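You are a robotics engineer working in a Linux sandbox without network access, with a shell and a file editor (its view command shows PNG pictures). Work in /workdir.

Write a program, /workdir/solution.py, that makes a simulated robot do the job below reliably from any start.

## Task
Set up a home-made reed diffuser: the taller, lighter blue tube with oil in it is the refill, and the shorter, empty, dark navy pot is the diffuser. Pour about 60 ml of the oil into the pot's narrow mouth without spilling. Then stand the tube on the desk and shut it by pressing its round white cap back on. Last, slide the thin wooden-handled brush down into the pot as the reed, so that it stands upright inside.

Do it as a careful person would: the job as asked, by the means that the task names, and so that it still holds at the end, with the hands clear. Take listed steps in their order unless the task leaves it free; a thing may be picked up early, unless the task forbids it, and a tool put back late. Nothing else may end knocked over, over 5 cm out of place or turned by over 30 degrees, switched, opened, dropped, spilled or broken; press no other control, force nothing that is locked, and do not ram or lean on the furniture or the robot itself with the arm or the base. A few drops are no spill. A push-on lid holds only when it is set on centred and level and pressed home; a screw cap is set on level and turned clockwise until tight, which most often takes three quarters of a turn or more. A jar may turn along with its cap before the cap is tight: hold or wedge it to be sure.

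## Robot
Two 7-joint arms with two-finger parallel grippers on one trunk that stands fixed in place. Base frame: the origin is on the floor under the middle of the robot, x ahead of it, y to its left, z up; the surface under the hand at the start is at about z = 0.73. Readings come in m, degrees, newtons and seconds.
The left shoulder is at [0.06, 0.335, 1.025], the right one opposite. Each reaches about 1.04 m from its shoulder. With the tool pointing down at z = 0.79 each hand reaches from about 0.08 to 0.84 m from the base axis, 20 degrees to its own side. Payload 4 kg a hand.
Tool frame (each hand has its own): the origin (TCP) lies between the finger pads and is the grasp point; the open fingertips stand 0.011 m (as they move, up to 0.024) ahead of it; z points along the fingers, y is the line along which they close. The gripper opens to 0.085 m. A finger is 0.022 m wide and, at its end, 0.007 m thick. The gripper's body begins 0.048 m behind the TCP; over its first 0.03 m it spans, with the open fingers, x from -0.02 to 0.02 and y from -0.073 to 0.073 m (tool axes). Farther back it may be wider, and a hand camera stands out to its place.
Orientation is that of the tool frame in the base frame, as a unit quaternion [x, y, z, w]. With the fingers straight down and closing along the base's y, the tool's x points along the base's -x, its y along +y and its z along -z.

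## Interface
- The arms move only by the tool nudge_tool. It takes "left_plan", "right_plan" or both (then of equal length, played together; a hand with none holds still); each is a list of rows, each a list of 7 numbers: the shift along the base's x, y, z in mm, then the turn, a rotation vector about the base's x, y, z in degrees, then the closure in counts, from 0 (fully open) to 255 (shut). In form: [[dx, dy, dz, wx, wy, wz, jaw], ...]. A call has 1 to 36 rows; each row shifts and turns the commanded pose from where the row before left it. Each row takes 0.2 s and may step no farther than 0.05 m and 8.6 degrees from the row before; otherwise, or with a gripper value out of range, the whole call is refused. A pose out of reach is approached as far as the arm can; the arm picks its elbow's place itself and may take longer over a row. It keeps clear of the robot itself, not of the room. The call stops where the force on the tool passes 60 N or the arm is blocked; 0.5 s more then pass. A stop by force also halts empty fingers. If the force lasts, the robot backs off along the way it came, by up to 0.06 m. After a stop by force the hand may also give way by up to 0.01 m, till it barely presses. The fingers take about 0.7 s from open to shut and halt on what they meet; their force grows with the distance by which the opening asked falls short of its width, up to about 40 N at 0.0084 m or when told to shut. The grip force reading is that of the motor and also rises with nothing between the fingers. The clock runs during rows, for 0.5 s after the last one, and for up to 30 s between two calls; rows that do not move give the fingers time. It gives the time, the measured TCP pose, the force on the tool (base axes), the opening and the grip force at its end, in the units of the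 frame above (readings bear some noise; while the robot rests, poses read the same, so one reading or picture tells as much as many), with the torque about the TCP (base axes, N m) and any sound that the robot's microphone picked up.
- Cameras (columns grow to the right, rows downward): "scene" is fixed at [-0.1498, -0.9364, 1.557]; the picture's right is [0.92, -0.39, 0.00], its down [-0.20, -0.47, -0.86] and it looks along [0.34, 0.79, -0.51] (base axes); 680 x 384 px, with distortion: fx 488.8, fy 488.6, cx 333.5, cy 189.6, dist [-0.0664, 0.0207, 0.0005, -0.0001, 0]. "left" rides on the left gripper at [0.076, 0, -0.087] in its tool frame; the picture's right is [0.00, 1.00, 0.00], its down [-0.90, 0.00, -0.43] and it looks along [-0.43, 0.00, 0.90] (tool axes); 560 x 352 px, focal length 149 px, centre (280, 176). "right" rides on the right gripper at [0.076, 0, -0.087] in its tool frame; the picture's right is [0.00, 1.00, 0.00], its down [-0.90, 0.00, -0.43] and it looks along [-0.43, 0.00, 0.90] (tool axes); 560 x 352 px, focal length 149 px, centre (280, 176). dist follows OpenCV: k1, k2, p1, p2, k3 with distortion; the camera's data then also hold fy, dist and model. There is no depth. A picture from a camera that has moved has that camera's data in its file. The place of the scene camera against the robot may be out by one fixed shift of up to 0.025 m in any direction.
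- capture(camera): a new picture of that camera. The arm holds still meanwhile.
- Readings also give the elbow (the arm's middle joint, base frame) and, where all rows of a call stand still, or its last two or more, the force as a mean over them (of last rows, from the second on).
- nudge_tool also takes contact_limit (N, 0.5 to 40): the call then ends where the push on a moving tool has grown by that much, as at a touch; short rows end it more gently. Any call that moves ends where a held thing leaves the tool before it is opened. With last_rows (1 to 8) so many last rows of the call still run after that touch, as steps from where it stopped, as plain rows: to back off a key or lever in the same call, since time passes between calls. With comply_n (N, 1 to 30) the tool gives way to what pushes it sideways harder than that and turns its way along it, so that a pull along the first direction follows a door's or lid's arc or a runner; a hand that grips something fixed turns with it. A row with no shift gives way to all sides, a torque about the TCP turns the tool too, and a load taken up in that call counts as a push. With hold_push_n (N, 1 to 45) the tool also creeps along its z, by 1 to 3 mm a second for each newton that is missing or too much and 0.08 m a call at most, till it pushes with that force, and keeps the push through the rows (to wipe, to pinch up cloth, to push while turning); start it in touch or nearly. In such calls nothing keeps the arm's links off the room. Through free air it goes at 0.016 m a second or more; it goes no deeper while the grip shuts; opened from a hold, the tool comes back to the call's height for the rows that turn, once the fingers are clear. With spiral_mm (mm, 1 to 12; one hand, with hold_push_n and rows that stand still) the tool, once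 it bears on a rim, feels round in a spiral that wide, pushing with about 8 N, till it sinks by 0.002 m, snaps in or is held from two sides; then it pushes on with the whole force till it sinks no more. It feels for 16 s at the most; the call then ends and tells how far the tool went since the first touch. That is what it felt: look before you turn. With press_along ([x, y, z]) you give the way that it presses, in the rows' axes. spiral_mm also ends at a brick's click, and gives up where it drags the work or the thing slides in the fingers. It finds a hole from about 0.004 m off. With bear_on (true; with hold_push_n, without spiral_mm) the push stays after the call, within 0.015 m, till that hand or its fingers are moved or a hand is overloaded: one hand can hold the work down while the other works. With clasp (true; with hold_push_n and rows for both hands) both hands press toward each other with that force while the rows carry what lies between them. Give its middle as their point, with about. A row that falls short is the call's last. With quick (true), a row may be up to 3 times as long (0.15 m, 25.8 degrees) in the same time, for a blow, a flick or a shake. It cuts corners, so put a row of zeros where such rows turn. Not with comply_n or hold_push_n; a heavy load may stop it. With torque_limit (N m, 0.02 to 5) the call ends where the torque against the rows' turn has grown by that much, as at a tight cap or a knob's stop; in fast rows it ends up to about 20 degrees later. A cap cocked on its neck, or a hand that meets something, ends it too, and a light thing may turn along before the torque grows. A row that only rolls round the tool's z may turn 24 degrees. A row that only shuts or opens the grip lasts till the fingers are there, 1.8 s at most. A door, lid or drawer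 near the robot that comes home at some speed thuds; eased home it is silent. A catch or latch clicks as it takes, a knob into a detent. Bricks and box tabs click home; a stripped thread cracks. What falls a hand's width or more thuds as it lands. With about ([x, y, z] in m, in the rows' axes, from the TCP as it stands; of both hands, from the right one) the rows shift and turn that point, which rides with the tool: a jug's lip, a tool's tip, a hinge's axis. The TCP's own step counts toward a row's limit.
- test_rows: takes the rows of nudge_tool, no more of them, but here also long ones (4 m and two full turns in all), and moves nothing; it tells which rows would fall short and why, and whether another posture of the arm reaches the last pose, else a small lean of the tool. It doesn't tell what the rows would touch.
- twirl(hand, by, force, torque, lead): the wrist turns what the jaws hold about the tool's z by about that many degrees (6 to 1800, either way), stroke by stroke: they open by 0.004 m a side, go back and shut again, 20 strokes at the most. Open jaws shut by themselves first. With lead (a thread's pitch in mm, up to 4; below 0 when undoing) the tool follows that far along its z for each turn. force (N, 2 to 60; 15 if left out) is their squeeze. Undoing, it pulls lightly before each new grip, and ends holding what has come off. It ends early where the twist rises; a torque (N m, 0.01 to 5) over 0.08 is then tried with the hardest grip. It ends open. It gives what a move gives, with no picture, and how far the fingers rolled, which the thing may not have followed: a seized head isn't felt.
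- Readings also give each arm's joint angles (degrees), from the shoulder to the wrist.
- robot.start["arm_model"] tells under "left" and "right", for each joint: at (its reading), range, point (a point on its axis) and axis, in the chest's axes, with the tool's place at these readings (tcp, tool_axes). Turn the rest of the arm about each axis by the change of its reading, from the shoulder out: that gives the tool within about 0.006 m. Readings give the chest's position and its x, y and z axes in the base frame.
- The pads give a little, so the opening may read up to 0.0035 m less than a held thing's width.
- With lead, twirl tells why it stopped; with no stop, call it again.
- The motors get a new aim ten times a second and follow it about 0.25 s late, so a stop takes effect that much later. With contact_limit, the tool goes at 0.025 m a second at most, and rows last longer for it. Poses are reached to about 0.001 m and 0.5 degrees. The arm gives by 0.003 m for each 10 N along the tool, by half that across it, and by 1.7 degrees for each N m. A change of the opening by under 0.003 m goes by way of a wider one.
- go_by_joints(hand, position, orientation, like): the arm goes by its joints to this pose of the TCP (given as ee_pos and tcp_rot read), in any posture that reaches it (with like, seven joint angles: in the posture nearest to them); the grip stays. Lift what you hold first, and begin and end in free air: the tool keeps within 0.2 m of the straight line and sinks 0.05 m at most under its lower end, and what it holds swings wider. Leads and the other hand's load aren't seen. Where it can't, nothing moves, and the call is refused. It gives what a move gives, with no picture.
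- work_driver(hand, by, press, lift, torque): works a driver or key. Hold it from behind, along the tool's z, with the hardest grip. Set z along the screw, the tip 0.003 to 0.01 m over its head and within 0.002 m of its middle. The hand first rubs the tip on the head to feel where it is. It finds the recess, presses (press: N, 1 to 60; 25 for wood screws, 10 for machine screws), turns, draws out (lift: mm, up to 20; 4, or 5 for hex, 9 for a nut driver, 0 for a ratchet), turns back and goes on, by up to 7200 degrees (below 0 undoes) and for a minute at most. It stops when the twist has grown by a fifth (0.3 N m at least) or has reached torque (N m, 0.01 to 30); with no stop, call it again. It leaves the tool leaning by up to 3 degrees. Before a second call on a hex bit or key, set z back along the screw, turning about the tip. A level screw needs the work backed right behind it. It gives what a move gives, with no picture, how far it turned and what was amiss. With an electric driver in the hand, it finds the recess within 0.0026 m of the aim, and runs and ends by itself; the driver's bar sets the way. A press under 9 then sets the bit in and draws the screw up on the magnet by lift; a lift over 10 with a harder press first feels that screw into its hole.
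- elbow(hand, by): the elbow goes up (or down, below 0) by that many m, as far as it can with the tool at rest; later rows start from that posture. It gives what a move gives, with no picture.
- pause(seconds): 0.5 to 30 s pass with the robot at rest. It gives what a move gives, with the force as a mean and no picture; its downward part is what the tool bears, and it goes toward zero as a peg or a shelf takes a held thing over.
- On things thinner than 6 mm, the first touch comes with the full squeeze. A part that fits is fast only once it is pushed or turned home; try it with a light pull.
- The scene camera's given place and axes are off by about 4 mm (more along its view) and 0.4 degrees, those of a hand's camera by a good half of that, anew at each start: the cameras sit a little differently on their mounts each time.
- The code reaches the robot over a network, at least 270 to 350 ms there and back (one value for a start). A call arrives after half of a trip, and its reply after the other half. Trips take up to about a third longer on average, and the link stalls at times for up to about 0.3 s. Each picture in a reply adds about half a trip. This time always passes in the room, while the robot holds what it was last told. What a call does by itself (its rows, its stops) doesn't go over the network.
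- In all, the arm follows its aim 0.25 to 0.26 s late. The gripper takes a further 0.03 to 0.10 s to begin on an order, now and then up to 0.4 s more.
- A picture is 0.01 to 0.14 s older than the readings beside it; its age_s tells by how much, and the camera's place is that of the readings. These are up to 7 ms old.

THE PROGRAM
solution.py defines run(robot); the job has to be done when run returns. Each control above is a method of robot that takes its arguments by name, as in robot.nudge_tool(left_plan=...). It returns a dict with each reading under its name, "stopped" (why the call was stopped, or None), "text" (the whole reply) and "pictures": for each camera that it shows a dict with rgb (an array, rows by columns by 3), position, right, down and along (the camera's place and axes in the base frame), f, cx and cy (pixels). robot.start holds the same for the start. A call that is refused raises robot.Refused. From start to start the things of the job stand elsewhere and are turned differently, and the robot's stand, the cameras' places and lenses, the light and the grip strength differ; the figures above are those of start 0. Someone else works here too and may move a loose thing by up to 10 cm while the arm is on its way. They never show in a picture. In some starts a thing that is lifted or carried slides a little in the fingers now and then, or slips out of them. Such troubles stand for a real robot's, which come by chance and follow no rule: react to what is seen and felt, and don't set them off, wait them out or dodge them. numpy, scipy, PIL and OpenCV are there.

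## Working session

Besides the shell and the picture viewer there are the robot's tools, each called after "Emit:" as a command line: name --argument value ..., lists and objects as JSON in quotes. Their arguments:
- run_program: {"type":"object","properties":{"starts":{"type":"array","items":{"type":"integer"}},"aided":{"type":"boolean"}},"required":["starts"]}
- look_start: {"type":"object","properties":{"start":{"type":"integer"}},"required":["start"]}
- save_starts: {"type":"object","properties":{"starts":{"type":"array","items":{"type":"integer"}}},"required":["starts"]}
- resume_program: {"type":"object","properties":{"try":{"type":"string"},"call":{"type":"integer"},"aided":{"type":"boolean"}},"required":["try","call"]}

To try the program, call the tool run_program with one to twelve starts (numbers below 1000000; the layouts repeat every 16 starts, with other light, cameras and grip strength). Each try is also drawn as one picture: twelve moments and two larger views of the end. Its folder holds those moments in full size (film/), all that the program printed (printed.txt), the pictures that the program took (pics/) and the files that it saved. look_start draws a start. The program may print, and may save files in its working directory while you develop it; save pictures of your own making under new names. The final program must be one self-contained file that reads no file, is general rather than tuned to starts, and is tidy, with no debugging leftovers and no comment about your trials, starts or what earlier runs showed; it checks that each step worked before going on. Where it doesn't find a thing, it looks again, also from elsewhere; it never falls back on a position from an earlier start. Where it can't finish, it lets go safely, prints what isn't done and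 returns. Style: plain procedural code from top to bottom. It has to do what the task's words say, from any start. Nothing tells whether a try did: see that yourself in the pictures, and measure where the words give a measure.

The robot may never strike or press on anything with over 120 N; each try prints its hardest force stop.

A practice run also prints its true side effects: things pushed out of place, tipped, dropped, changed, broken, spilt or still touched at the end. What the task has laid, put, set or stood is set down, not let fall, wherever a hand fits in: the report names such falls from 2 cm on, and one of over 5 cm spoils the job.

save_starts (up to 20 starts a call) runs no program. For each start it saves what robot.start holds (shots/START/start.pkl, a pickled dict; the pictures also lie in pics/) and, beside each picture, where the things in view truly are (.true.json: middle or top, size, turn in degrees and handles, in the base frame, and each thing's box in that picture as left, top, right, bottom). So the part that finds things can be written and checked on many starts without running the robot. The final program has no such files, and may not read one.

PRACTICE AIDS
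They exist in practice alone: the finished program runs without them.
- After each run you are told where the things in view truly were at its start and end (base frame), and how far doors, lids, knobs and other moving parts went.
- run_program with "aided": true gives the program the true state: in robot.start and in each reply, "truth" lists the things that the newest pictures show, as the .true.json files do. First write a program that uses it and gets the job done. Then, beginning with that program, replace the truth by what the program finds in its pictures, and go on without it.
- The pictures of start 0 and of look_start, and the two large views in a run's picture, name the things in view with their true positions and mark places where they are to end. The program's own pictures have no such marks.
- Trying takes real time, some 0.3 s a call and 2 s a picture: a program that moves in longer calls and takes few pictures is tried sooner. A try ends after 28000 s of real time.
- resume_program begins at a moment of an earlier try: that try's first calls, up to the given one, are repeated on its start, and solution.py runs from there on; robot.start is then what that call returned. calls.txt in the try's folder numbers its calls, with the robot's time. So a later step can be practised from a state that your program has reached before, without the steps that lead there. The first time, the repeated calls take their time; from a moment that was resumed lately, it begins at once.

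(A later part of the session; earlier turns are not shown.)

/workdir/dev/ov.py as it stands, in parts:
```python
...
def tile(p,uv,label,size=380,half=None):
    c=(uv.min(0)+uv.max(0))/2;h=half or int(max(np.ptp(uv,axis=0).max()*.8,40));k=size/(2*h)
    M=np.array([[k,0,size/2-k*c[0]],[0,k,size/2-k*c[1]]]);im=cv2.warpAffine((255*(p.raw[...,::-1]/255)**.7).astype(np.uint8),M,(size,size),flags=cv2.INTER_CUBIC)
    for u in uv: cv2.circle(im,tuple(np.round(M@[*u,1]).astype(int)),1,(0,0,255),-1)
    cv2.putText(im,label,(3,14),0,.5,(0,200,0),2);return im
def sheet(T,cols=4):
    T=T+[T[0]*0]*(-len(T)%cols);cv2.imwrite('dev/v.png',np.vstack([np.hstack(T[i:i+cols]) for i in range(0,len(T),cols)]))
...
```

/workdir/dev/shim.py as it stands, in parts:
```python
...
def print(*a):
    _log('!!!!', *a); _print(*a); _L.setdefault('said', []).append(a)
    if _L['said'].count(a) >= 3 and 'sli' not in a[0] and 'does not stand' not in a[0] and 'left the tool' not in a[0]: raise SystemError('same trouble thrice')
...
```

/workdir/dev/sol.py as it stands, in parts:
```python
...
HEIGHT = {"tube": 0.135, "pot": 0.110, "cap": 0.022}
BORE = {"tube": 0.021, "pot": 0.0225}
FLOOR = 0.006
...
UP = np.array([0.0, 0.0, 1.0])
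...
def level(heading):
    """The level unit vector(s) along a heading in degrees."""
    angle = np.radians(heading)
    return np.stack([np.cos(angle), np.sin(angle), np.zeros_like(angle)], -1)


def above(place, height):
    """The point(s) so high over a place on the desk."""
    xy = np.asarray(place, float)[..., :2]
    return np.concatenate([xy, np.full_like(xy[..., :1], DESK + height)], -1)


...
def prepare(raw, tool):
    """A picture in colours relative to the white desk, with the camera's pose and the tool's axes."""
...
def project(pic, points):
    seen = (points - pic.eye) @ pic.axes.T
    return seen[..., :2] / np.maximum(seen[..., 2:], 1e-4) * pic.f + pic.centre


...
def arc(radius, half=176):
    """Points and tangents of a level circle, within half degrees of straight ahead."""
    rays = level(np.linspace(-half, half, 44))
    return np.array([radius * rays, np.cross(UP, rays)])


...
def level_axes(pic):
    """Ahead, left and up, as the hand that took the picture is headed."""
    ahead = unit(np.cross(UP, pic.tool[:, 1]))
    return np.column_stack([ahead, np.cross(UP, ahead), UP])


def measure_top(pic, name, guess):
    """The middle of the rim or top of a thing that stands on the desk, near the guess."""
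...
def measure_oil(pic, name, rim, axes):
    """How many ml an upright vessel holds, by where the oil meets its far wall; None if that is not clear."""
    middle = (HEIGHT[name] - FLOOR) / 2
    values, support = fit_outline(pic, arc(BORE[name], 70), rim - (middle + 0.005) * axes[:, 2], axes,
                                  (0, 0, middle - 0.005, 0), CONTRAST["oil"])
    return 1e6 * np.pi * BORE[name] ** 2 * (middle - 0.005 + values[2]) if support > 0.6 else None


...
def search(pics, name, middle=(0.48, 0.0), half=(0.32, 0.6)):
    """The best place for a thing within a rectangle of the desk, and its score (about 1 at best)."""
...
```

Emit:
run_program --starts '[42,43,44,45,46,47,48,49,50,51,52,53]'

```text
start 42: the program ran to its end; ended at 373 s after 143 calls; force stops 0; side effects: none; picture: runs/027_start42/film.png
truly, at the start (base frame, m): ball tube middle [0.398, -0.071, 0.797], turned 34.0 degrees; brush pot middle [0.34, 0.163, 0.785], turned 102.0 degrees; dusting brush middle [0.4, -0.222, 0.734], turned -180.0 degrees; brush pot top [0.34, 0.163, 0.736], turned 102.0 degrees; table tennis ball middle [0.585, -0.18, 0.754], turned 179.0 degrees; usb stick middle [0.586, -0.325, 0.734], turned -110.0 degrees; sponge middle [0.545, 0.13, 0.746]; ball tube cap middle [0.35, -0.15, 0.741], turned 180.0 degrees; table tennis ball middle [0.57, -0.115, 0.754], turned -15.0 degrees; cracked ball middle [0.646, -0.197, 0.751], turned -83.0 degrees; mug middle [0.57, 0.3, 0.777], turned -140.0 degrees; ball tray middle [0.61, -0.13, 0.746], turned 180.0 degrees; table tennis ball middle [0.64, -0.125, 0.754], turned 82.0 degrees; table tennis ball middle [0.598, -0.07, 0.754], turned -112.0 degrees; plastic tub middle [0.817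, 0.012, 0.956], turned 180.0 degrees; table tennis ball middle [0.65, -0.065, 0.754], turned 151.0 degrees
truly, at the end (base frame, m): ball tube middle [0.398, -0.035, 0.797], turned 34.0 degrees; brush pot middle [0.34, 0.163, 0.785], turned 102.0 degrees; dusting brush middle [0.331, 0.146, 0.833], turned 149.0 degrees; brush pot top [0.34, 0.163, 0.736], turned 102.0 degrees; mug middle [0.57, 0.3, 0.777], turned -140.0 degrees; table tennis ball middle [0.585, -0.18, 0.754], turned 179.0 degrees; usb stick middle [0.586, -0.325, 0.734], turned -110.0 degrees; ball tube cap middle [0.399, -0.036, 0.869], turned -179.0 degrees; cracked ball middle [0.646, -0.197, 0.751], turned -83.0 degrees; sponge middle [0.545, 0.13, 0.746]; table tennis ball middle [0.57, -0.115, 0.754], turned -15.0 degrees; table tennis ball middle [0.64, -0.125, 0.754], turned 82.0 degrees; ball tray middle [0.61, -0.13, 0.746], turned 180.0 degrees; table tennis ball middle [0.598, -0.07, 0.754], turned -112.0 degrees; plastic tub middle [0.817, 0.012, 0.956], turned 180.0 degrees; table tennis ball middle [0.65, -0.065, 0.754], turned 151.0 degrees
truly, parts that move: top pedestal drawer slides from 0 (shut) to 455 (open) mm: 0 at the start, 0 to 0 on the way, 0 at the end

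start 43: the program ran to its end; ended at 422 s after 175 calls; force stops 0; side effects: none; picture: runs/027_start43/film.png
truly, at the start (base frame, m): ball tube middle [0.505, -0.055, 0.797], turned -123.0 degrees; brush pot middle [0.396, -0.064, 0.785], turned 132.0 degrees; dusting brush middle [0.45, -0.272, 0.734], turned -180.0 degrees; brush pot top [0.396, -0.064, 0.736], turned 132.0 degrees; sponge middle [0.595, 0.08, 0.746]; mug middle [0.62, 0.25, 0.777], turned -140.0 degrees; ball tube cap middle [0.4, -0.2, 0.741], turned 180.0 degrees
truly, at the end (base frame, m): ball tube middle [0.521, -0.034, 0.797], turned -126.0 degrees; brush pot middle [0.396, -0.064, 0.785], turned 132.0 degrees; dusting brush middle [0.404, -0.082, 0.833], turned -151.0 degrees; brush pot top [0.396, -0.064, 0.736], turned 132.0 degrees; mug middle [0.62, 0.25, 0.777], turned -140.0 degrees; ball tube cap middle [0.521, -0.034, 0.869], turned -180.0 degrees; table tennis ball middle [0.635, -0.23, 0.754], turned 179.0 degrees; table tennis ball middle [0.62, -0.165, 0.754], turned -15.0 degrees; cracked ball middle [0.696, -0.247, 0.751], turned -83.0 degrees; usb stick middle [0.636, -0.375, 0.734], turned -110.0 degrees; table tennis ball middle [0.69, -0.175, 0.754], turned 82.0 degrees; ball tray middle [0.66, -0.18, 0.746], turned 180.0 degrees; table tennis ball middle [0.648, -0.12, 0.754], turned -112.0 degrees; sponge middle [0.595, 0.08, 0.746]; table tennis ball middle [0.7, -0.115, 0.754], turned 151.0 degrees; plastic tub middle [0.867, -0.038, 0.956], turned 180.0 degrees
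While bringing the brush to the pot: the brush is not in the fingers.
While standing the brush in the pot: the brush does not stand in the pot.

start 44: the program ran to its end; ended at 355 s after 138 calls; force stops 0; side effects: none; picture: runs/027_start44/film.png
truly, at the start (base frame, m): ball tube middle [0.495, -0.145, 0.797], turned -85.0 degrees; brush pot middle [0.364, -0.116, 0.785], turned -39.0 degrees; dusting brush middle [0.4, -0.272, 0.734], turned -180.0 degrees; brush pot top [0.364, -0.116, 0.736], turned -39.0 degrees; plastic tub middle [0.817, -0.038, 0.956], turned -180.0 degrees; ball tube cap middle [0.35, -0.2, 0.741], turned 180.0 degrees; sponge middle [0.545, 0.08, 0.746]
truly, at the end (base frame, m): ball tube middle [0.499, -0.141, 0.797], turned -83.0 degrees; brush pot middle [0.364, -0.116, 0.785], turned -39.0 degrees; dusting brush middle [0.371, -0.134, 0.833], turned -164.0 degrees; brush pot top [0.364, -0.116, 0.736], turned -39.0 degrees; ball tube cap middle [0.498, -0.141, 0.869], turned -180.0 degrees; mug middle [0.57, 0.25, 0.777], turned -140.0 degrees; table tennis ball middle [0.585, -0.23, 0.754], turned 179.0 degrees; cracked ball middle [0.646, -0.247, 0.751], turned -83.0 degrees; table tennis ball middle [0.57, -0.165, 0.754], turned -15.0 degrees; usb stick middle [0.586, -0.375, 0.734], turned -110.0 degrees; table tennis ball middle [0.64, -0.175, 0.754], turned 82.0 degrees; ball tray middle [0.61, -0.18, 0.746], turned -180.0 degrees; table tennis ball middle [0.598, -0.12, 0.754], turned -112.0 degrees; table tennis ball middle [0.65, -0.115, 0.754], turned 151.0 degrees; sponge middle [0.545, 0.08, 0.746]

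start 45: the program ran to its end; ended at 440 s after 180 calls; force stops 0; side effects: none; picture: runs/027_start45/film.png
truly, at the start (base frame, m): ball tube middle [0.394, 0.042, 0.797], turned -61.0 degrees; brush pot middle [0.41, 0.336, 0.785], turned -92.0 degrees; dusting brush middle [0.4, -0.172, 0.734], turned -180.0 degrees; brush pot top [0.41, 0.336, 0.736], turned -92.0 degrees; mug middle [0.57, 0.35, 0.777], turned -140.0 degrees; table tennis ball middle [0.57, -0.065, 0.754], turned -15.0 degrees; sponge middle [0.545, 0.18, 0.746]; ball tube cap middle [0.35, -0.1, 0.741], turned 180.0 degrees; table tennis ball middle [0.585, -0.13, 0.754], turned 179.0 degrees; table tennis ball middle [0.598, -0.02, 0.754], turned -112.0 degrees; table tennis ball middle [0.64, -0.075, 0.754], turned 82.0 degrees; ball tray middle [0.61, -0.08, 0.746], turned 180.0 degrees; plastic tub middle [0.817, 0.062, 0.956], turned 180.0 degrees; table tennis ball middle [0.65, -0.015, 0.754], turned 151.0 degrees; cracked ball middle [0.646, -0.147, 0.751], turned -83.0 degrees
truly, at the end (base frame, m): ball tube middle [0.414, 0.075, 0.797], turned -66.0 degrees; brush pot middle [0.41, 0.336, 0.785], turned -92.0 degrees; dusting brush middle [0.402, 0.318, 0.833], turned -20.0 degrees; brush pot top [0.41, 0.336, 0.736], turned -92.0 degrees; mug middle [0.57, 0.35, 0.777], turned -140.0 degrees; ball tube cap middle [0.414, 0.075, 0.868], turned 180.0 degrees; usb stick middle [0.586, -0.275, 0.734], turned -110.0 degrees; sponge middle [0.545, 0.18, 0.746]; table tennis ball middle [0.585, -0.13, 0.754], turned 179.0 degrees; cracked ball middle [0.646, -0.147, 0.751], turned -83.0 degrees; plastic tub middle [0.817, 0.062, 0.956], turned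 180.0 degrees; table tennis ball middle [0.57, -0.065, 0.754], turned -15.0 degrees; table tennis ball middle [0.64, -0.075, 0.754], turned 82.0 degrees; ball tray middle [0.61, -0.08, 0.746], turned 180.0 degrees; gamepad plug middle [0.673, -0.511, 0.742], turned 13.0 degrees; wooden riser middle [0.817, 0.062, 0.809], turned 180.0 degrees
While bringing the brush to the pot: a move was stopped in row 7 (right hand): the held thing left the tool; the commanded pose is now the measured one.
While standing the brush in the pot: the brush does not stand in the pot.

start 46: the program ran to its end; ended at 370 s after 146 calls; force stops 0; side effects: none; picture: runs/027_start46/film.png
truly, at the start (base frame, m): ball tube middle [0.489, -0.12, 0.797], turned -121.0 degrees; brush pot middle [0.347, 0.058, 0.785], turned -38.0 degrees; dusting brush middle [0.4, -0.222, 0.734], turned -180.0 degrees; brush pot top [0.347, 0.058, 0.736], turned -38.0 degrees; sponge middle [0.545, 0.13, 0.746]; table tennis ball middle [0.598, -0.07, 0.754], turned -112.0 degrees; mug middle [0.57, 0.3, 0.777], turned -140.0 degrees; plastic tub middle [0.817, 0.012, 0.956], turned 180.0 degrees; table tennis ball middle [0.57, -0.115, 0.754], turned -15.0 degrees; table tennis ball middle [0.65, -0.065, 0.754], turned 151.0 degrees; ball tube cap middle [0.35, -0.15, 0.741], turned 180.0 degrees; table tennis ball middle [0.64, -0.125, 0.754], turned 82.0 degrees; ball tray middle [0.61, -0.13, 0.746], turned 180.0 degrees; wooden riser middle [0.817, 0.012, 0.809], turned 180.0 degrees; table tennis ball middle [0.585, -0.18, 0.754], turned 179.0 degrees
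truly, at the end (base frame, m): ball tube middle [0.492, -0.085, 0.797], turned -121.0 degrees; brush pot middle [0.347, 0.058, 0.785], turned -38.0 degrees; dusting brush middle [0.329, 0.063, 0.833], turned 75.0 degrees; brush pot top [0.347, 0.058, 0.736], turned -38.0 degrees; ball tube cap middle [0.492, -0.085, 0.868], turned 180.0 degrees; mug middle [0.57, 0.3, 0.777], turned -140.0 degrees; table tennis ball middle [0.585, -0.18, 0.754], turned 179.0 degrees; usb stick middle [0.586, -0.325, 0.734], turned -110.0 degrees; cracked ball middle [0.646, -0.197, 0.751], turned -83.0 degrees; sponge middle [0.545, 0.13, 0.746]; table tennis ball middle [0.57, -0.115, 0.754], turned -15.0 degrees; table tennis ball middle [0.64, -0.125, 0.754], turned 82.0 degrees; ball tray middle [0.61, -0.13, 0.746], turned 180.0 degrees; table tennis ball middle [0.598, -0.07, 0.754], turned -112.0 degrees; plastic tub middle [0.817, 0.012, 0.956], turned 180.0 degrees; table tennis ball middle [0.65, -0.065, 0.754], turned 151.0 degrees

start 47: the program ran to its end; ended at 378 s after 148 calls; force stops 0; side effects: none; picture: runs/027_start47/film.png
truly, at the start (base frame, m): ball tube middle [0.489, -0.079, 0.797], turned -66.0 degrees; brush pot middle [0.45, 0.331, 0.785], turned -115.0 degrees; dusting brush middle [0.4, -0.222, 0.734], turned -180.0 degrees; brush pot top [0.45, 0.331, 0.736], turned -115.0 degrees; ball tube cap middle [0.35, -0.15, 0.741], turned 180.0 degrees; table tennis ball middle [0.57, -0.115, 0.754], turned -15.0 degrees; table tennis ball middle [0.585, -0.18, 0.754], turned 179.0 degrees; table tennis ball middle [0.598, -0.07, 0.754], turned -112.0 degrees; mug middle [0.57, 0.3, 0.777], turned -140.0 degrees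; table tennis ball middle [0.64, -0.125, 0.754], turned 82.0 degrees; ball tray middle [0.61, -0.13, 0.746], turned 180.0 degrees
truly, at the end (base frame, m): ball tube middle [0.49, -0.05, 0.797], turned -67.0 degrees; brush pot middle [0.45, 0.331, 0.785], turned -115.0 degrees; dusting brush middle [0.447, 0.312, 0.833], turned 166.0 degrees; brush pot top [0.45, 0.331, 0.736], turned -115.0 degrees; mug middle [0.57, 0.3, 0.777], turned -140.0 degrees; ball tube cap middle [0.49, -0.05, 0.868], turned 180.0 degrees; table tennis ball middle [0.585, -0.18, 0.754], turned 179.0 degrees; usb stick middle [0.586, -0.325, 0.734], turned -110.0 degrees; cracked ball middle [0.646, -0.197, 0.751], turned -83.0 degrees; sponge middle [0.545, 0.13, 0.746]; table tennis ball middle [0.57, -0.115, 0.754], turned -15.0 degrees; table tennis ball middle [0.64, -0.125, 0.754], turned 82.0 degrees; ball tray middle [0.61, -0.13, 0.746], turned 180.0 degrees; table tennis ball middle [0.598, -0.07, 0.754], turned -112.0 degrees; plastic tub middle [0.817, 0.012, 0.956], turned 180.0 degrees; table tennis ball middle [0.65, -0.065, 0.754], turned 151.0 degrees

start 48: the program ran to its end; ended at 401 s after 164 calls; force stops 0; side effects: none; picture: runs/027_start48/film.png
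truly, at the start (base frame, m): ball tube middle [0.44, -0.068, 0.797], turned 120.0 degrees; brush pot middle [0.303, 0.355, 0.785], turned -98.0 degrees; dusting brush middle [0.4, -0.222, 0.734], turned -180.0 degrees; brush pot top [0.303, 0.355, 0.736], turned -98.0 degrees; mug middle [0.57, 0.3, 0.777], turned -140.0 degrees; sponge middle [0.545, 0.13, 0.746]; ball tube cap middle [0.35, -0.15, 0.741], turned 180.0 degrees
truly, at the end (base frame, m): ball tube middle [0.475, -0.057, 0.797], turned 120.0 degrees; brush pot middle [0.303, 0.355, 0.785], turned -98.0 degrees; dusting brush middle [0.304, 0.336, 0.833], turned -179.0 degrees; brush pot top [0.303, 0.355, 0.736], turned -98.0 degrees; mug middle [0.57, 0.3, 0.777], turned -140.0 degrees; ball tube cap middle [0.475, -0.057, 0.868], turned 180.0 degrees; table tennis ball middle [0.585, -0.18, 0.754], turned 179.0 degrees; usb stick middle [0.586, -0.325, 0.734], turned -110.0 degrees; cracked ball middle [0.646, -0.197, 0.751], turned -83.0 degrees; sponge middle [0.545, 0.13, 0.746]; table tennis ball middle [0.57, -0.115, 0.754], turned -15.0 degrees; table tennis ball middle [0.64, -0.125, 0.754], turned 82.0 degrees; ball tray middle [0.61, -0.13, 0.746], turned 180.0 degrees; table tennis ball middle [0.598, -0.07, 0.754], turned -112.0 degrees; plastic tub middle [0.817, 0.012, 0.956], turned 180.0 degrees; table tennis ball middle [0.65, -0.065, 0.754], turned 151.0 degrees

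start 49: the program ran to its end; ended at 393 s after 161 calls; force stops 0; side effects: none; picture: runs/027_start49/film.png
truly, at the start (base frame, m): ball tube middle [0.483, -0.156, 0.797], turned -108.0 degrees; brush pot middle [0.312, 0.259, 0.785], turned 65.0 degrees; dusting brush middle [0.4, -0.272, 0.734], turned -180.0 degrees; brush pot top [0.312, 0.259, 0.736], turned 65.0 degrees; table tennis ball middle [0.585, -0.23, 0.754], turned 179.0 degrees; table tennis ball middle [0.57, -0.165, 0.754], turned -15.0 degrees; ball tube cap middle [0.35, -0.2, 0.741], turned 180.0 degrees; cracked ball middle [0.646, -0.247, 0.751], turned -83.0 degrees; table tennis ball middle [0.64, -0.175, 0.754], turned 82.0 degrees; table tennis ball middle [0.598, -0.12, 0.754], turned -112.0 degrees; ball tray middle [0.61, -0.18, 0.746], turned 180.0 degrees; usb stick middle [0.586, -0.375, 0.734], turned -110.0 degrees; table tennis ball middle [0.65, -0.115, 0.754], turned 151.0 degrees; plastic tub middle [0.817, -0.038, 0.956], turned 180.0 degrees; sponge middle [0.545, 0.08, 0.746]
truly, at the end (base frame, m): ball tube middle [0.497, -0.137, 0.797], turned -109.0 degrees; brush pot middle [0.312, 0.259, 0.785], turned 65.0 degrees; dusting brush middle [0.326, 0.245, 0.834], turned -134.0 degrees; brush pot top [0.312, 0.259, 0.736], turned 65.0 degrees; ball tube cap middle [0.497, -0.137, 0.869], turned 180.0 degrees; mug middle [0.57, 0.25, 0.777], turned -140.0 degrees; table tennis ball middle [0.585, -0.23, 0.754], turned 179.0 degrees; cracked ball middle [0.646, -0.247, 0.751], turned -83.0 degrees; table tennis ball middle [0.57, -0.165, 0.754], turned -15.0 degrees; usb stick middle [0.586, -0.375, 0.734], turned -110.0 degrees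; table tennis ball middle [0.64, -0.175, 0.754], turned 82.0 degrees; ball tray middle [0.61, -0.18, 0.746], turned 180.0 degrees; table tennis ball middle [0.598, -0.12, 0.754], turned -112.0 degrees; table tennis ball middle [0.65, -0.115, 0.754], turned 151.0 degrees; plastic tub middle [0.817, -0.038, 0.956], turned 180.0 degrees; sponge middle [0.545, 0.08, 0.746]

start 50: the program ran to its end; ended at 346 s after 142 calls; force stops 0; side effects: none; picture: runs/027_start50/film.png
truly, at the start (base frame, m): ball tube middle [0.437, -0.057, 0.797], turned -85.0 degrees; brush pot middle [0.485, 0.196, 0.785], turned -75.0 degrees; dusting brush middle [0.45, -0.222, 0.734], turned -180.0 degrees; brush pot top [0.485, 0.196, 0.736], turned -75.0 degrees; ball tube cap middle [0.4, -0.15, 0.741], turned 180.0 degrees; sponge middle [0.595, 0.13, 0.746]; table tennis ball middle [0.635, -0.18, 0.754], turned 179.0 degrees; table tennis ball middle [0.62, -0.115, 0.754], turned -15.0 degrees; mug middle [0.62, 0.3, 0.777], turned -140.0 degrees
truly, at the end (base frame, m): ball tube middle [0.441, -0.022, 0.797], turned -86.0 degrees; brush pot middle [0.485, 0.196, 0.785], turned -75.0 degrees; dusting brush middle [0.468, 0.187, 0.832], turned 119.0 degrees; brush pot top [0.485, 0.196, 0.736], turned -75.0 degrees; mug middle [0.62, 0.3, 0.777], turned -140.0 degrees; ball tube cap middle [0.441, -0.023, 0.869], turned 180.0 degrees; usb stick middle [0.636, -0.325, 0.734], turned -110.0 degrees; table tennis ball middle [0.635, -0.18, 0.754], turned 179.0 degrees; cracked ball middle [0.696, -0.197, 0.751], turned -83.0 degrees; sponge middle [0.595, 0.13, 0.746]; table tennis ball middle [0.62, -0.115, 0.754], turned -15.0 degrees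; table tennis ball middle [0.69, -0.125, 0.754], turned 82.0 degrees; ball tray middle [0.66, -0.13, 0.746], turned -180.0 degrees; table tennis ball middle [0.648, -0.07, 0.754], turned -112.0 degrees; table tennis ball middle [0.7, -0.065, 0.754], turned 151.0 degrees

start 51: the program ran to its end; ended at 365 s after 144 calls; force stops 0; side effects: none; picture: runs/027_start51/film.png
truly, at the start (base frame, m): ball tube middle [0.485, -0.064, 0.797], turned -47.0 degrees; brush pot middle [0.393, 0.196, 0.785], turned 116.0 degrees; dusting brush middle [0.4, -0.222, 0.734], turned -180.0 degrees; brush pot top [0.393, 0.196, 0.736], turned 116.0 degrees; ball tube cap middle [0.35, -0.15, 0.741], turned 180.0 degrees
truly, at the end (base frame, m): ball tube middle [0.496, -0.027, 0.797], turned -52.0 degrees; brush pot middle [0.393, 0.196, 0.785], turned 116.0 degrees; dusting brush middle [0.385, 0.183, 0.828], turned 146.0 degrees; brush pot top [0.393, 0.196, 0.736], turned 116.0 degrees; mug middle [0.57, 0.3, 0.777], turned -140.0 degrees; ball tube cap middle [0.496, -0.027, 0.868], turned 180.0 degrees; table tennis ball middle [0.585, -0.18, 0.754], turned 179.0 degrees; usb stick middle [0.586, -0.325, 0.734], turned -110.0 degrees; cracked ball middle [0.646, -0.197, 0.751], turned -83.0 degrees; sponge middle [0.545, 0.13, 0.746]; table tennis ball middle [0.57, -0.115, 0.754], turned -15.0 degrees; table tennis ball middle [0.64, -0.125, 0.754], turned 82.0 degrees; ball tray middle [0.61, -0.13, 0.746], turned 180.0 degrees; table tennis ball middle [0.598, -0.07, 0.754], turned -112.0 degrees; plastic tub middle [0.817, 0.012, 0.956], turned 180.0 degrees; table tennis ball middle [0.65, -0.065, 0.754], turned 151.0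 degrees

start 52: the program ran to its end; ended at 404 s after 161 calls; force stops 0; side effects: none; picture: runs/027_start52/film.png
truly, at the start (base frame, m): ball tube middle [0.454, -0.153, 0.797], turned 92.0 degrees; brush pot middle [0.322, 0.301, 0.785], turned 2.0 degrees; dusting brush middle [0.4, -0.272, 0.734], turned -180.0 degrees; brush pot top [0.322, 0.301, 0.736], turned 2.0 degrees; table tennis ball middle [0.585, -0.23, 0.754], turned 179.0 degrees; ball tube cap middle [0.35, -0.2, 0.741], turned 180.0 degrees; table tennis ball middle [0.57, -0.165, 0.754], turned -15.0 degrees; mug middle [0.57, 0.25, 0.777], turned -140.0 degrees; sponge middle [0.545, 0.08, 0.746]; usb stick middle [0.586, -0.375, 0.734], turned -110.0 degrees; cracked ball middle [0.646, -0.247, 0.751], turned -83.0 degrees; table tennis ball middle [0.64, -0.175, 0.754], turned 82.0 degrees; ball tray middle [0.61, -0.18, 0.746], turned 180.0 degrees; table tennis ball middle [0.598, -0.12, 0.754], turned -112.0 degrees; table tennis ball middle [0.65, -0.115, 0.754], turned 151.0 degrees
truly, at the end (base frame, m): ball tube middle [0.491, -0.141, 0.797], turned 95.0 degrees; brush pot middle [0.322, 0.301, 0.785], turned 2.0 degrees; dusting brush middle [0.324, 0.282, 0.833], turned 180.0 degrees; brush pot top [0.322, 0.301, 0.736], turned 2.0 degrees; ball tube cap middle [0.491, -0.141, 0.868], turned 180.0 degrees; mug middle [0.57, 0.25, 0.777], turned -140.0 degrees; table tennis ball middle [0.585, -0.23, 0.754], turned 179.0 degrees; cracked ball middle [0.646, -0.247, 0.751], turned -83.0 degrees; table tennis ball middle [0.57, -0.165, 0.754], turned -15.0 degrees; usb stick middle [0.586, -0.375, 0.734], turned -110.0 degrees; table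 tennis ball middle [0.64, -0.175, 0.754], turned 82.0 degrees; ball tray middle [0.61, -0.18, 0.746], turned 180.0 degrees; table tennis ball middle [0.598, -0.12, 0.754], turned -112.0 degrees; table tennis ball middle [0.65, -0.115, 0.754], turned 151.0 degrees; plastic tub middle [0.817, -0.038, 0.956], turned 180.0 degrees; sponge middle [0.545, 0.08, 0.746]

start 53: the program ran to its end; ended at 492 s after 206 calls; force stops 0; side effects: none; picture: runs/027_start53/film.png
truly, at the start (base frame, m): ball tube middle [0.417, -0.045, 0.797], turned -155.0 degrees; brush pot middle [0.52, 0.017, 0.785], turned 85.0 degrees; dusting brush middle [0.4, -0.222, 0.734], turned -180.0 degrees; brush pot top [0.52, 0.017, 0.736], turned 85.0 degrees; ball tube cap middle [0.35, -0.15, 0.741], turned 180.0 degrees; table tennis ball middle [0.585, -0.18, 0.754], turned 179.0 degrees; table tennis ball middle [0.57, -0.115, 0.754], turned -15.0 degrees
truly, at the end (base frame, m): ball tube middle [0.419, -0.011, 0.797], turned -155.0 degrees; brush pot middle [0.52, 0.017, 0.785], turned 85.0 degrees; dusting brush middle [0.524, -0.002, 0.834], turned 5.0 degrees; brush pot top [0.52, 0.017, 0.736], turned 85.0 degrees; mug middle [0.57, 0.3, 0.777], turned -140.0 degrees; table tennis ball middle [0.585, -0.18, 0.754], turned 179.0 degrees; usb stick middle [0.586, -0.325, 0.734], turned -110.0 degrees; cracked ball middle [0.646, -0.197, 0.751], turned -83.0 degrees; ball tube cap middle [0.419, -0.011, 0.868], turned 180.0 degrees; sponge middle [0.545, 0.13, 0.746]; table tennis ball middle [0.57, -0.115, 0.754], turned -15.0 degrees; table tennis ball middle [0.64, -0.125, 0.754], turned 82.0 degrees; ball tray middle [0.61, -0.13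, 0.746], turned 180.0 degrees; table tennis ball middle [0.598, -0.07, 0.754], turned -112.0 degrees; plastic tub middle [0.817, 0.012, 0.956], turned 180.0 degrees; table tennis ball middle [0.65, -0.065, 0.754], turned 151.0 degrees
truly, parts that move: top pedestal drawer slides from 0 (shut) to 455 (open) mm: 0 at the start, 0 to 0 on the way, 0 at the end
While bringing the brush to the pot: the fingers missed the brush.
While standing the brush in the pot: the brush does not stand in the pot.
While bringing the brush to the pot: a move was stopped in row 7 (right hand): the held thing left the tool; the commanded pose is now the measured one.
While standing the brush in the pot: the brush does not stand in the pot.
```

```bash
cd /workdir; ls runs/027_start51 runs/027_start51/pics | head -30; cat runs/027_start51/pics/$(ls runs/027_start51/pics | grep json | tail -1); echo; tail -32 runs/027_start51/calls.txt | tr '\n' ';'
```

```text
runs/027_start51:
calls.txt
film
film.png
pics
printed.txt
solution.py

runs/027_start51/pics:
000_left.json
000_left.png
000_right.json
000_right.png
000_scene.json
000_scene.png
003_left.json
003_left.png
006_right.json
006_right.png
008_left.json
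008_left.png
011_right.json
011_right.png
018_left.json
018_left.png
021_left.json
021_left.png
023_left.json
023_left.png
026_left.json
{"position": [0.6151, 0.3009, 1.1865], "right": [0.003, -1.0, 0.0016], "down": [-0.9028, -0.002, 0.4302], "along": [-0.4302, -0.0027, -0.9028], "f": 149.2, "cx": 280.0, "cy": 176.0, "age_s": 0.033}
113 291.4 s capture;114 295.0 s nudge_tool;115 298.6 s nudge_tool;116 300.1 s nudge_tool;117 301.9 s nudge_tool;118 303.8 s nudge_tool;119 304.2 s capture;120 306.7 s nudge_tool;121 310.2 s nudge_tool;122 310.6 s capture;123 316.1 s nudge_tool;124 316.4 s capture;125 319.9 s nudge_tool;126 320.4 s capture;127 324.3 s nudge_tool;128 328.3 s nudge_tool;129 331.5 s nudge_tool;130 331.9 s capture;131 333.9 s nudge_tool;132 336.2 s nudge_tool;133 339.9 s nudge_tool;134 341.8 s nudge_tool;135 347.4 s go_by_joints;136 347.8 s capture;137 352.3 s go_by_joints;138 352.7 s capture;139 355.4 s go_by_joints;140 355.7 s capture;141 358.4 s go_by_joints;142 358.9 s capture;143 362.9 s nudge_tool;144 364.4 s nudge_tool;
```

View /workdir/runs/027_start51/film.png

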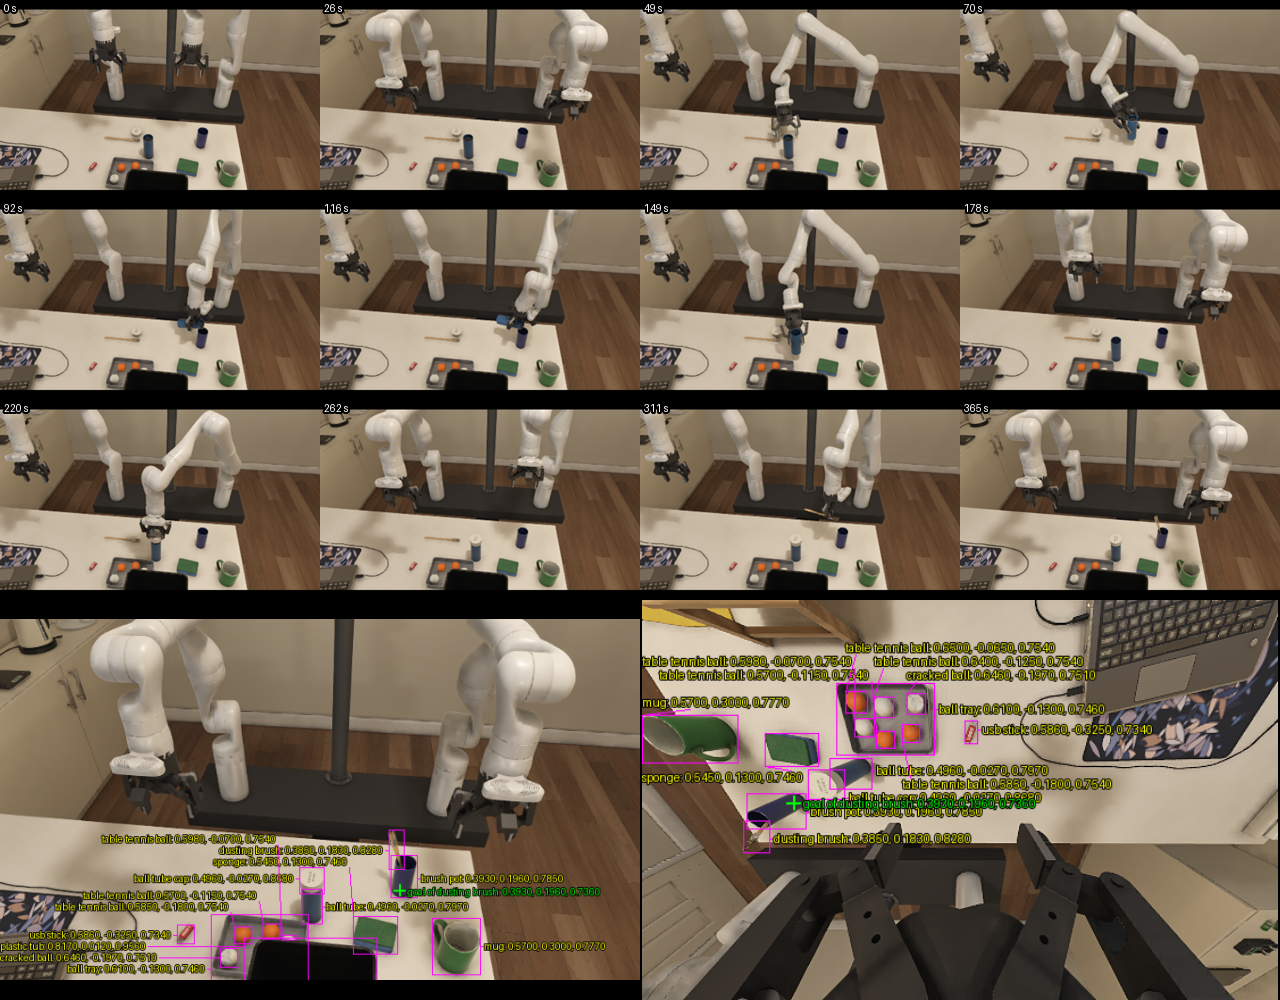

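```bash
cd /workdir && cat > dev/fin.py <<'EOF'
import sys,glob,json; sys.path.insert(0,'dev')
from ov import *
CAM=np.array([[0,1,0],[-.9026,0,-.4305],[-.4305,0,.9026]])
def load(f):
    d=json.load(open(f[:-3]+'json'));d['rgb']=cv2.imread(f)[...,::-1]
    tool=np.array([d['right'],d['down'],d['along']]).T@CAM
    p=prepare(d,tool);p.raw=d['rgb'];p.tcp=p.eye-tool@[.076,0,-.087];p.name=f.split('/')[-1][:-4];return p
def info(f):
    d=json.load(open(f[:-3]+'json'));tool=np.array([d['right'],d['down'],d['along']]).T@CAM
    _,y,z=tool.T;a=np.cross(UP,y)
    return np.r_[np.array(d['position'])-tool@[.076,0,-.087],np.degrees([np.arctan2(a[1],a[0]),np.arctan2(-z[2],z@a)])]
def files(run): return [f for f in sorted(glob.glob(f'runs/{run}/pics/*.png')) if '/000_' not in f]
EOF
cat > dev/t31.py <<'EOF'
import sys; sys.path.insert(0,'dev')
from fin import *
T=[]
for run in ('027_start51','027_start50'):
    F=files(run)
    for f in F[-8:-4]: p=load(f);print(run,p.name,info(f)*[1000,1000,1000,1,1]);T.append(tile(p,np.array([[280.,215]]),f'{run[-2:]} {p.name}',half=80))
F=files('027_start53')
k=[i for i,f in enumerate(F) if abs(info(f)[2]-.81)<.004 and info(f)[4]>80]
for i in range(k[0]-1,len(F)): print(F[i][-14:],info(F[i])*[1000,1000,1000,1,1])
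for i in (k[0]-1,k[0],k[1]-1,k[1]): p=load(F[i]);T.append(tile(p,np.array([[280.,190]]),f'53 {p.name}',half=120));print(p.name,search([p],'brush',p.tcp,(.1,.1))[0]*[1000,1000,1])
sheet(T)
EOF
python dev/t31.py
```

```text
027_start51 152_left [359.5 120.8 923.7  60.   90. ]
027_start51 155_left [ 376.9  172.6 1049.    59.6   10.1]
027_start51 157_left [376.7 173.  999.6  60.1   9.7]
027_start51 162_left [369.8 161.9 880.4  60.    5.7]
027_start50 149_right [421.5 166.1 924.1  30.4  89.9]
027_start50 151_right [ 464.7  186.8 1050.9   30.2    0.1]
027_start50 153_right [ 465.6  187.7 1001.    30.1    0.1]
027_start50 158_right [455.1 180.5 870.8  29.8  -4.6]
/130_right.png [ 394.8 -169.1  926.8   89.6  100. ]
/133_right.png [ 398.1 -171.7  807.    89.6  100. ]
/144_right.png [ 359.1 -171.2 1099.5   -0.1   89.9]
s/147_left.png [ 359.1  171.1 1099.7    0.    90.1]
s/149_left.png [ 539.6  301.  1099.5   -0.1   90.2]
/151_right.png [ 539.4 -301.  1099.7   -0.2   90.2]
s/155_left.png [ 359.2  170.6 1099.2    0.1   90. ]
/158_right.png [ 359.1 -170.8 1099.5   -0.    90.1]
s/160_left.png [ 539.3  300.8 1099.4   -0.    90.4]
/162_right.png [ 538.9 -301.4 1100.     0.1   89.9]
/169_right.png [ 455.4 -151.1  925.8   90.8   90.1]
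/171_right.png [ 454.1 -156.6  809.5   90.9   90. ]
/178_right.png [ 454.  -153.9  783.1   90.8   90. ]
/185_right.png [ 359.3 -171.3 1099.3   -0.2   90.2]
s/187_left.png [ 359.2  170.9 1100.    -0.1   90.1]
s/189_left.png [ 539.4  301.3 1099.6   -0.1   90.2]
/191_right.png [ 539.1 -301.1 1099.1   -0.1   90. ]
s/195_left.png [ 359.2  170.6 1099.8    0.1   90.3]
/198_right.png [ 359.5 -171.4 1100.    -0.2   90. ]
s/200_left.png [ 539.6  300.6 1099.9    0.1   90.2]
/202_right.png [ 539.4 -301.2 1099.7   -0.3   90.2]
/209_right.png [ 483.2 -130.2  926.4   82.8   95.1]
/211_right.png [ 489.  -131.5  808.6   82.8   95.1]
/217_right.png [ 485.  -136.7  784.3   83.7   95. ]
/221_right.png [539.7 -56.  923.4 104.5  89.7]
/223_right.png [ 527.   -12.8 1049.6  104.7    5. ]
/225_right.png [525.5 -13.  995.8 104.7   5. ]
/230_right.png [529.2 -24.4 870.  105.1   0.5]
/236_right.png [ 358.9 -170.6 1099.8   -0.1   90.1]
s/238_left.png [ 359.2  170.8 1100.     0.1   90.2]
/241_right.png [ 539.4 -301.4 1099.3   -0.    90.1]
s/243_left.png [ 539.   301.2 1099.7    0.    90.2]
130_right [ 398.3 -224.6   89.6]
133_right [ 398.1 -225.7   89.6]
169_right [ 455.4 -194.1   91.1]
171_right [ 455.1 -192.6   91.1]
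```

View /workdir/dev/v.png

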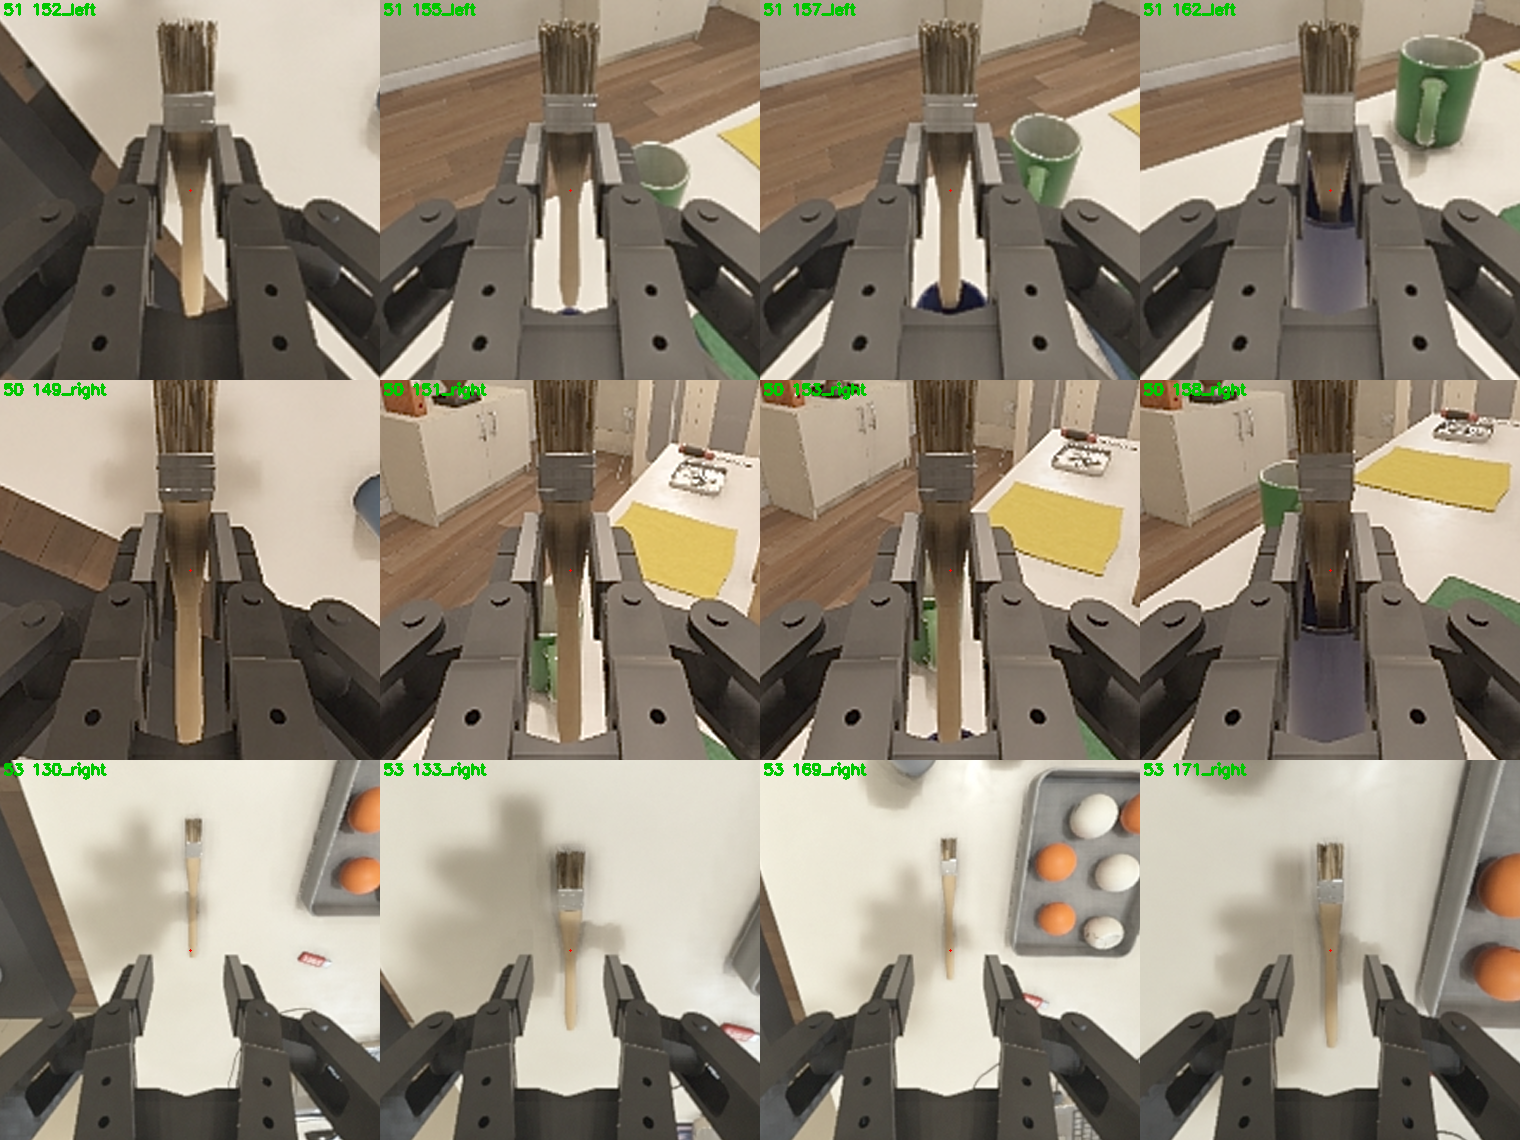

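```bash
cd /workdir && for d in runs/025_start* runs/022_start* runs/021_start*; do python - $d <<'EOF'
import sys,re
L=open(sys.argv[1]+'/log.txt').read().split('\n')
k=[i for i,l in enumerate(L) if 'STOP' in l][-1]
ld=[l for l in L[:k] if 'load brush' in l]
fin=[l for l in L[k:] if 'search brush' in l]
if ld and fin: print(sys.argv[1][5:], re.sub(' +',' ',re.search(r'\[.*?\]',L[k])[0]), re.search(r'F \[.*?\]',L[k])[0],'|', re.sub(' +',' ',ld[-1].split(' at ')[1]), '|', fin[-1].split('TRUE')[-1])
EOF
done
```

```text
025_start19 [374.7 157.4 875.8 60.1 5.5] F [0.7, 0.2, 1.1] | [389.7 187. 956.3] TRUE [0.39, 0.187, 0.958] tilt 1 |  [0.384, 0.178, 0.834] tilt 6
025_start30 [309.2 40.9 874.6 29.8 0.8] F [0.7, 0.0, 0.7] | [340.1 56.5 959.3] TRUE [0.341, 0.057, 0.963] tilt 1 |  [0.329, 0.051, 0.834] tilt 6
025_start32 [293.3 315.9 873.6 75.3 5.2] F [0.0, -0.6, 0.9] | [301.8 350.4 961.6] TRUE [0.302, 0.351, 0.963] tilt 1 |  [0.299, 0.336, 0.833] tilt 8
025_start33 [341.1 230.5 873.9 135. 5.5] F [-0.5, 0.8, 0.3] | [316.7 254.8 961.5] TRUE [0.317, 0.256, 0.961] tilt 1 |  [0.326, 0.246, 0.833] tilt 8
025_start34 [444. 196.6 877.5 0.1 0.6] F [0.6, 0.4, 0.3] | [476.1 196.2 951.9] TRUE [0.478, 0.195, 0.95] tilt 1 |  [0.466, 0.196, 0.833] tilt 7
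025_start35 [373. 163. 878.3 59.9 5.8] F [0.0, 0.2, 0.8] | [391.4 191.8 960.5] TRUE [0.39, 0.191, 0.96] tilt 1 |  [0.382, 0.179, 0.834] tilt 6
025_start36 [322.5 258.2 876.9 90. 5.6] F [0.6, 0.6, 0.3] | [322. 292.2 958.2] TRUE [0.323, 0.291, 0.959] tilt 1 |  [0.323, 0.281, 0.834] tilt 5
025_start37 [537.2 -17.2 875.3 120.3 0.5] F [-0.5, 1.8, 0.4] | [519.2 11.4 960.8] TRUE [0.519, 0.013, 0.959] tilt 1 |  [0.528, 0.0, 0.833] tilt 9
025_start38 [244. 48.1 874.3 -30. 5.2] F [-0.6, 0.4, 0.5] | [273.7 32.1 960.3] TRUE [0.273, 0.031, 0.963] tilt 1 |  [0.262, 0.036, 0.833] tilt 9
025_start39 [446.4 103.6 873.5 -14.9 -4.2] F [0.3, -0.4, 0.4] | [476.8 95.7 960. ] TRUE [0.477, 0.096, 0.959] tilt 1 |  [0.463, 0.099, 0.833] tilt 10
025_start40 [372.7 -8.3 877.3 29.9 5.5] F [-0.1, 0.3, 0.0] | [402.4 8.6 960.3] TRUE [0.405, 0.008, 0.959] tilt 1 |  [0.392, 0.002, 0.833] tilt 10
025_start41 [569.2 -70.9 875.2 89.9 5.3] F [-0.9, -0.6, 0.0] | [568.6 -36. 958.5] TRUE [0.568, -0.04, 0.967] tilt 2 |  [0.569, -0.05, 0.834] tilt 7
022_start22 [243.3 8.3 878.1 30. 5.7] F [0.1, 0.4, 0.7] | [278.5 27.4 958.3] TRUE [0.279, 0.028, 0.957] tilt 0 |  [0.262, 0.019, 0.834] tilt 6
022_start24 [372.2 17.2 873.2 -15. 0.2] F [0.7, -0.1, 0.6] | [411.3 8.9 961.3] TRUE [0.412, 0.009, 0.96] tilt 1 |  [0.39, 0.013, 0.833] tilt 10
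022_start25 [566.4 -73.3 879.4 90.1 5.7] F [0.3, -0.2, 1.3] | [567.3 -34.2 955.1] TRUE [0.567, -0.033, 0.954] tilt 1 |  [0.566, -0.053, 0.833] tilt 7
022_start26 [317.7 128.5 873.1 59.8 -4.7] F [0.0, 0.3, 0.4] | [338.8 162.8 960.4] TRUE [0.339, 0.164, 0.962] tilt 1 |  [0.329, 0.147, 0.833] tilt 8
022_start27 [ 405.2 -104.2 876.5 104.9 5.2] F [-0.2, -0.8, 0.1] | [394.3 -65. 960.2] TRUE [0.395, -0.064, 0.961] tilt 1 |  [0.4, -0.083, 0.833] tilt 10
022_start28 [ 376.1 -153.3 875.7 105.1 -9.2] F [0.4, 0.3, 0.1] | [ 365.3 -114.7 955.8] TRUE [0.365, -0.113, 0.954] tilt 1 |  [0.361, -0.101, 0.828] tilt 21
022_start29 [390.9 296.5 873.3 59.8 5.4] F [-0.3, -0.4, 0.9] | [409.3 332.3 958.1] TRUE [0.41, 0.334, 0.962] tilt 1 |  [0.402, 0.318, 0.834] tilt 5
022_start30 [ 396.1 -266. 838.1 -89.8 89.8] F [0.3, -0.4, -0.1] | [352.3 59.7 956.6] TRUE [0.354, 0.059, 0.952] tilt 1 |  [0.396, -0.245, 0.738] tilt 89
022_start31 [440.4 291.1 882.1 74.9 10.6] F [0.8, 0.4, 0.9] | [449.6 331.8 959. ] TRUE [0.45, 0.332, 0.955] tilt 0 |  [0.446, 0.312, 0.833] tilt 7
021_start10 [321.3 130.3 873. 60. -4.8] F [-0.3, -0.4, 0.1] | [339.2 162.5 960.9] TRUE [0.34, 0.163, 0.96] tilt 1 |  [0.331, 0.146, 0.833] tilt 9
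021_start16 [294.7 317.6 874. 74.9 5.9] F [-0.4, 0.1, 0.2] | [303.5 355.9 961.3] TRUE [0.305, 0.357, 0.961] tilt 0 |  [0.3, 0.336, 0.833] tilt 10
021_start17 [341.6 232.4 877.6 135.1 5.9] F [-1.1, 0.4, 0.3] | [314.2 260. 958.3] TRUE [0.313, 0.261, 0.957] tilt 1 |  [0.326, 0.246, 0.833] tilt 9
021_start18 [450.4 180. 877.5 30. 0.7] F [0.2, 0.5, 0.3] | [485.4 199.1 961.6] TRUE [0.486, 0.2, 0.959] tilt 1 |  [0.467, 0.188, 0.833] tilt 9
021_start20 [323.8 256.8 875.1 89.9 5.6] F [-0.6, 0.5, 0.3] | [322.9 296.4 956.7] TRUE [0.323, 0.297, 0.958] tilt 1 |  [0.323, 0.281, 0.834] tilt 6
021_start21 [531.4 -19.9 880.1 104.9 5.5] F [0.3, 0.3, 1.4] | [520.5 18. 959.5] TRUE [0.52, 0.019, 0.956] tilt 1 |  [0.526, -0.001, 0.833] tilt 10
021_start23 [443.2 103. 874.9 -15.1 -4.7] F [0.8, 0.3, 1.1] | [480.9 92.9 957.5] TRUE [0.482, 0.092, 0.957] tilt 1 |  [0.462, 0.098, 0.833] tilt 8
```

```bash
cd /workdir && cat > dev/chk.py <<'EOF'
import sys; sys.path.insert(0,'dev')
from fin import *
T=[]
for d in sorted(glob.glob(f'runs/{sys.argv[1]}_start*')):
    run=d[5:];F=files(run);I=np.array([info(f) for f in F])
    V=[load(f) for f in F[:4]];pot=search(V,'pot')[0]
    # last picture of the pour: hand pitched over the pot
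    lip=I[:,:2]+.06*level(I[:,3])[:,:2]
    k=[i for i in range(len(F)) if .82<I[i,2]<.88 and I[i,4]>70 and np.linalg.norm(lip[i]-pot)<.04]
    p=load(F[k[-1]]);g=above(pot,.11)
    for dx in (0,.008,-.008):
        try: top=measure_top(p,'pot',g+[0,dx,0]);break
        except Trouble: pass
    ml=measure_oil(p,'pot',top,level_axes(p))
    calls=open(d+'/calls.txt').read()
    print(run,p.name,'pot ml',ml and round(ml,1),'pauses',calls.count('pause'))
    ax=level_axes(p);pts=top+arc(BORE['pot'],70)[0][::6]@ax.T-(HEIGHT['pot']-FLOOR-(ml or 0)/1e6/np.pi/BORE['pot']**2)*UP
    T.append(tile(p,project(p,pts),f'{run} {ml or 0:.0f} ml',size=300,half=35))
sheet(T)
EOF
python dev/chk.py 027
```

```text
027_start42 056_right pot ml 63.9 pauses 2
027_start43 055_left pot ml 59.2 pauses 2
027_start44 054_left pot ml 59.4 pauses 2
027_start45 059_left pot ml 61.4 pauses 2
027_start46 061_left pot ml 62.6 pauses 2
027_start47 062_left pot ml 62.8 pauses 2
027_start48 077_left pot ml 57.6 pauses 2
027_start49 074_left pot ml 58.2 pauses 2
027_start50 058_left pot ml 59.9 pauses 2
027_start51 059_left pot ml 52.5 pauses 2
027_start52 076_right pot ml 63.7 pauses 2
027_start53 053_left pot ml 57.7 pauses 2
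```

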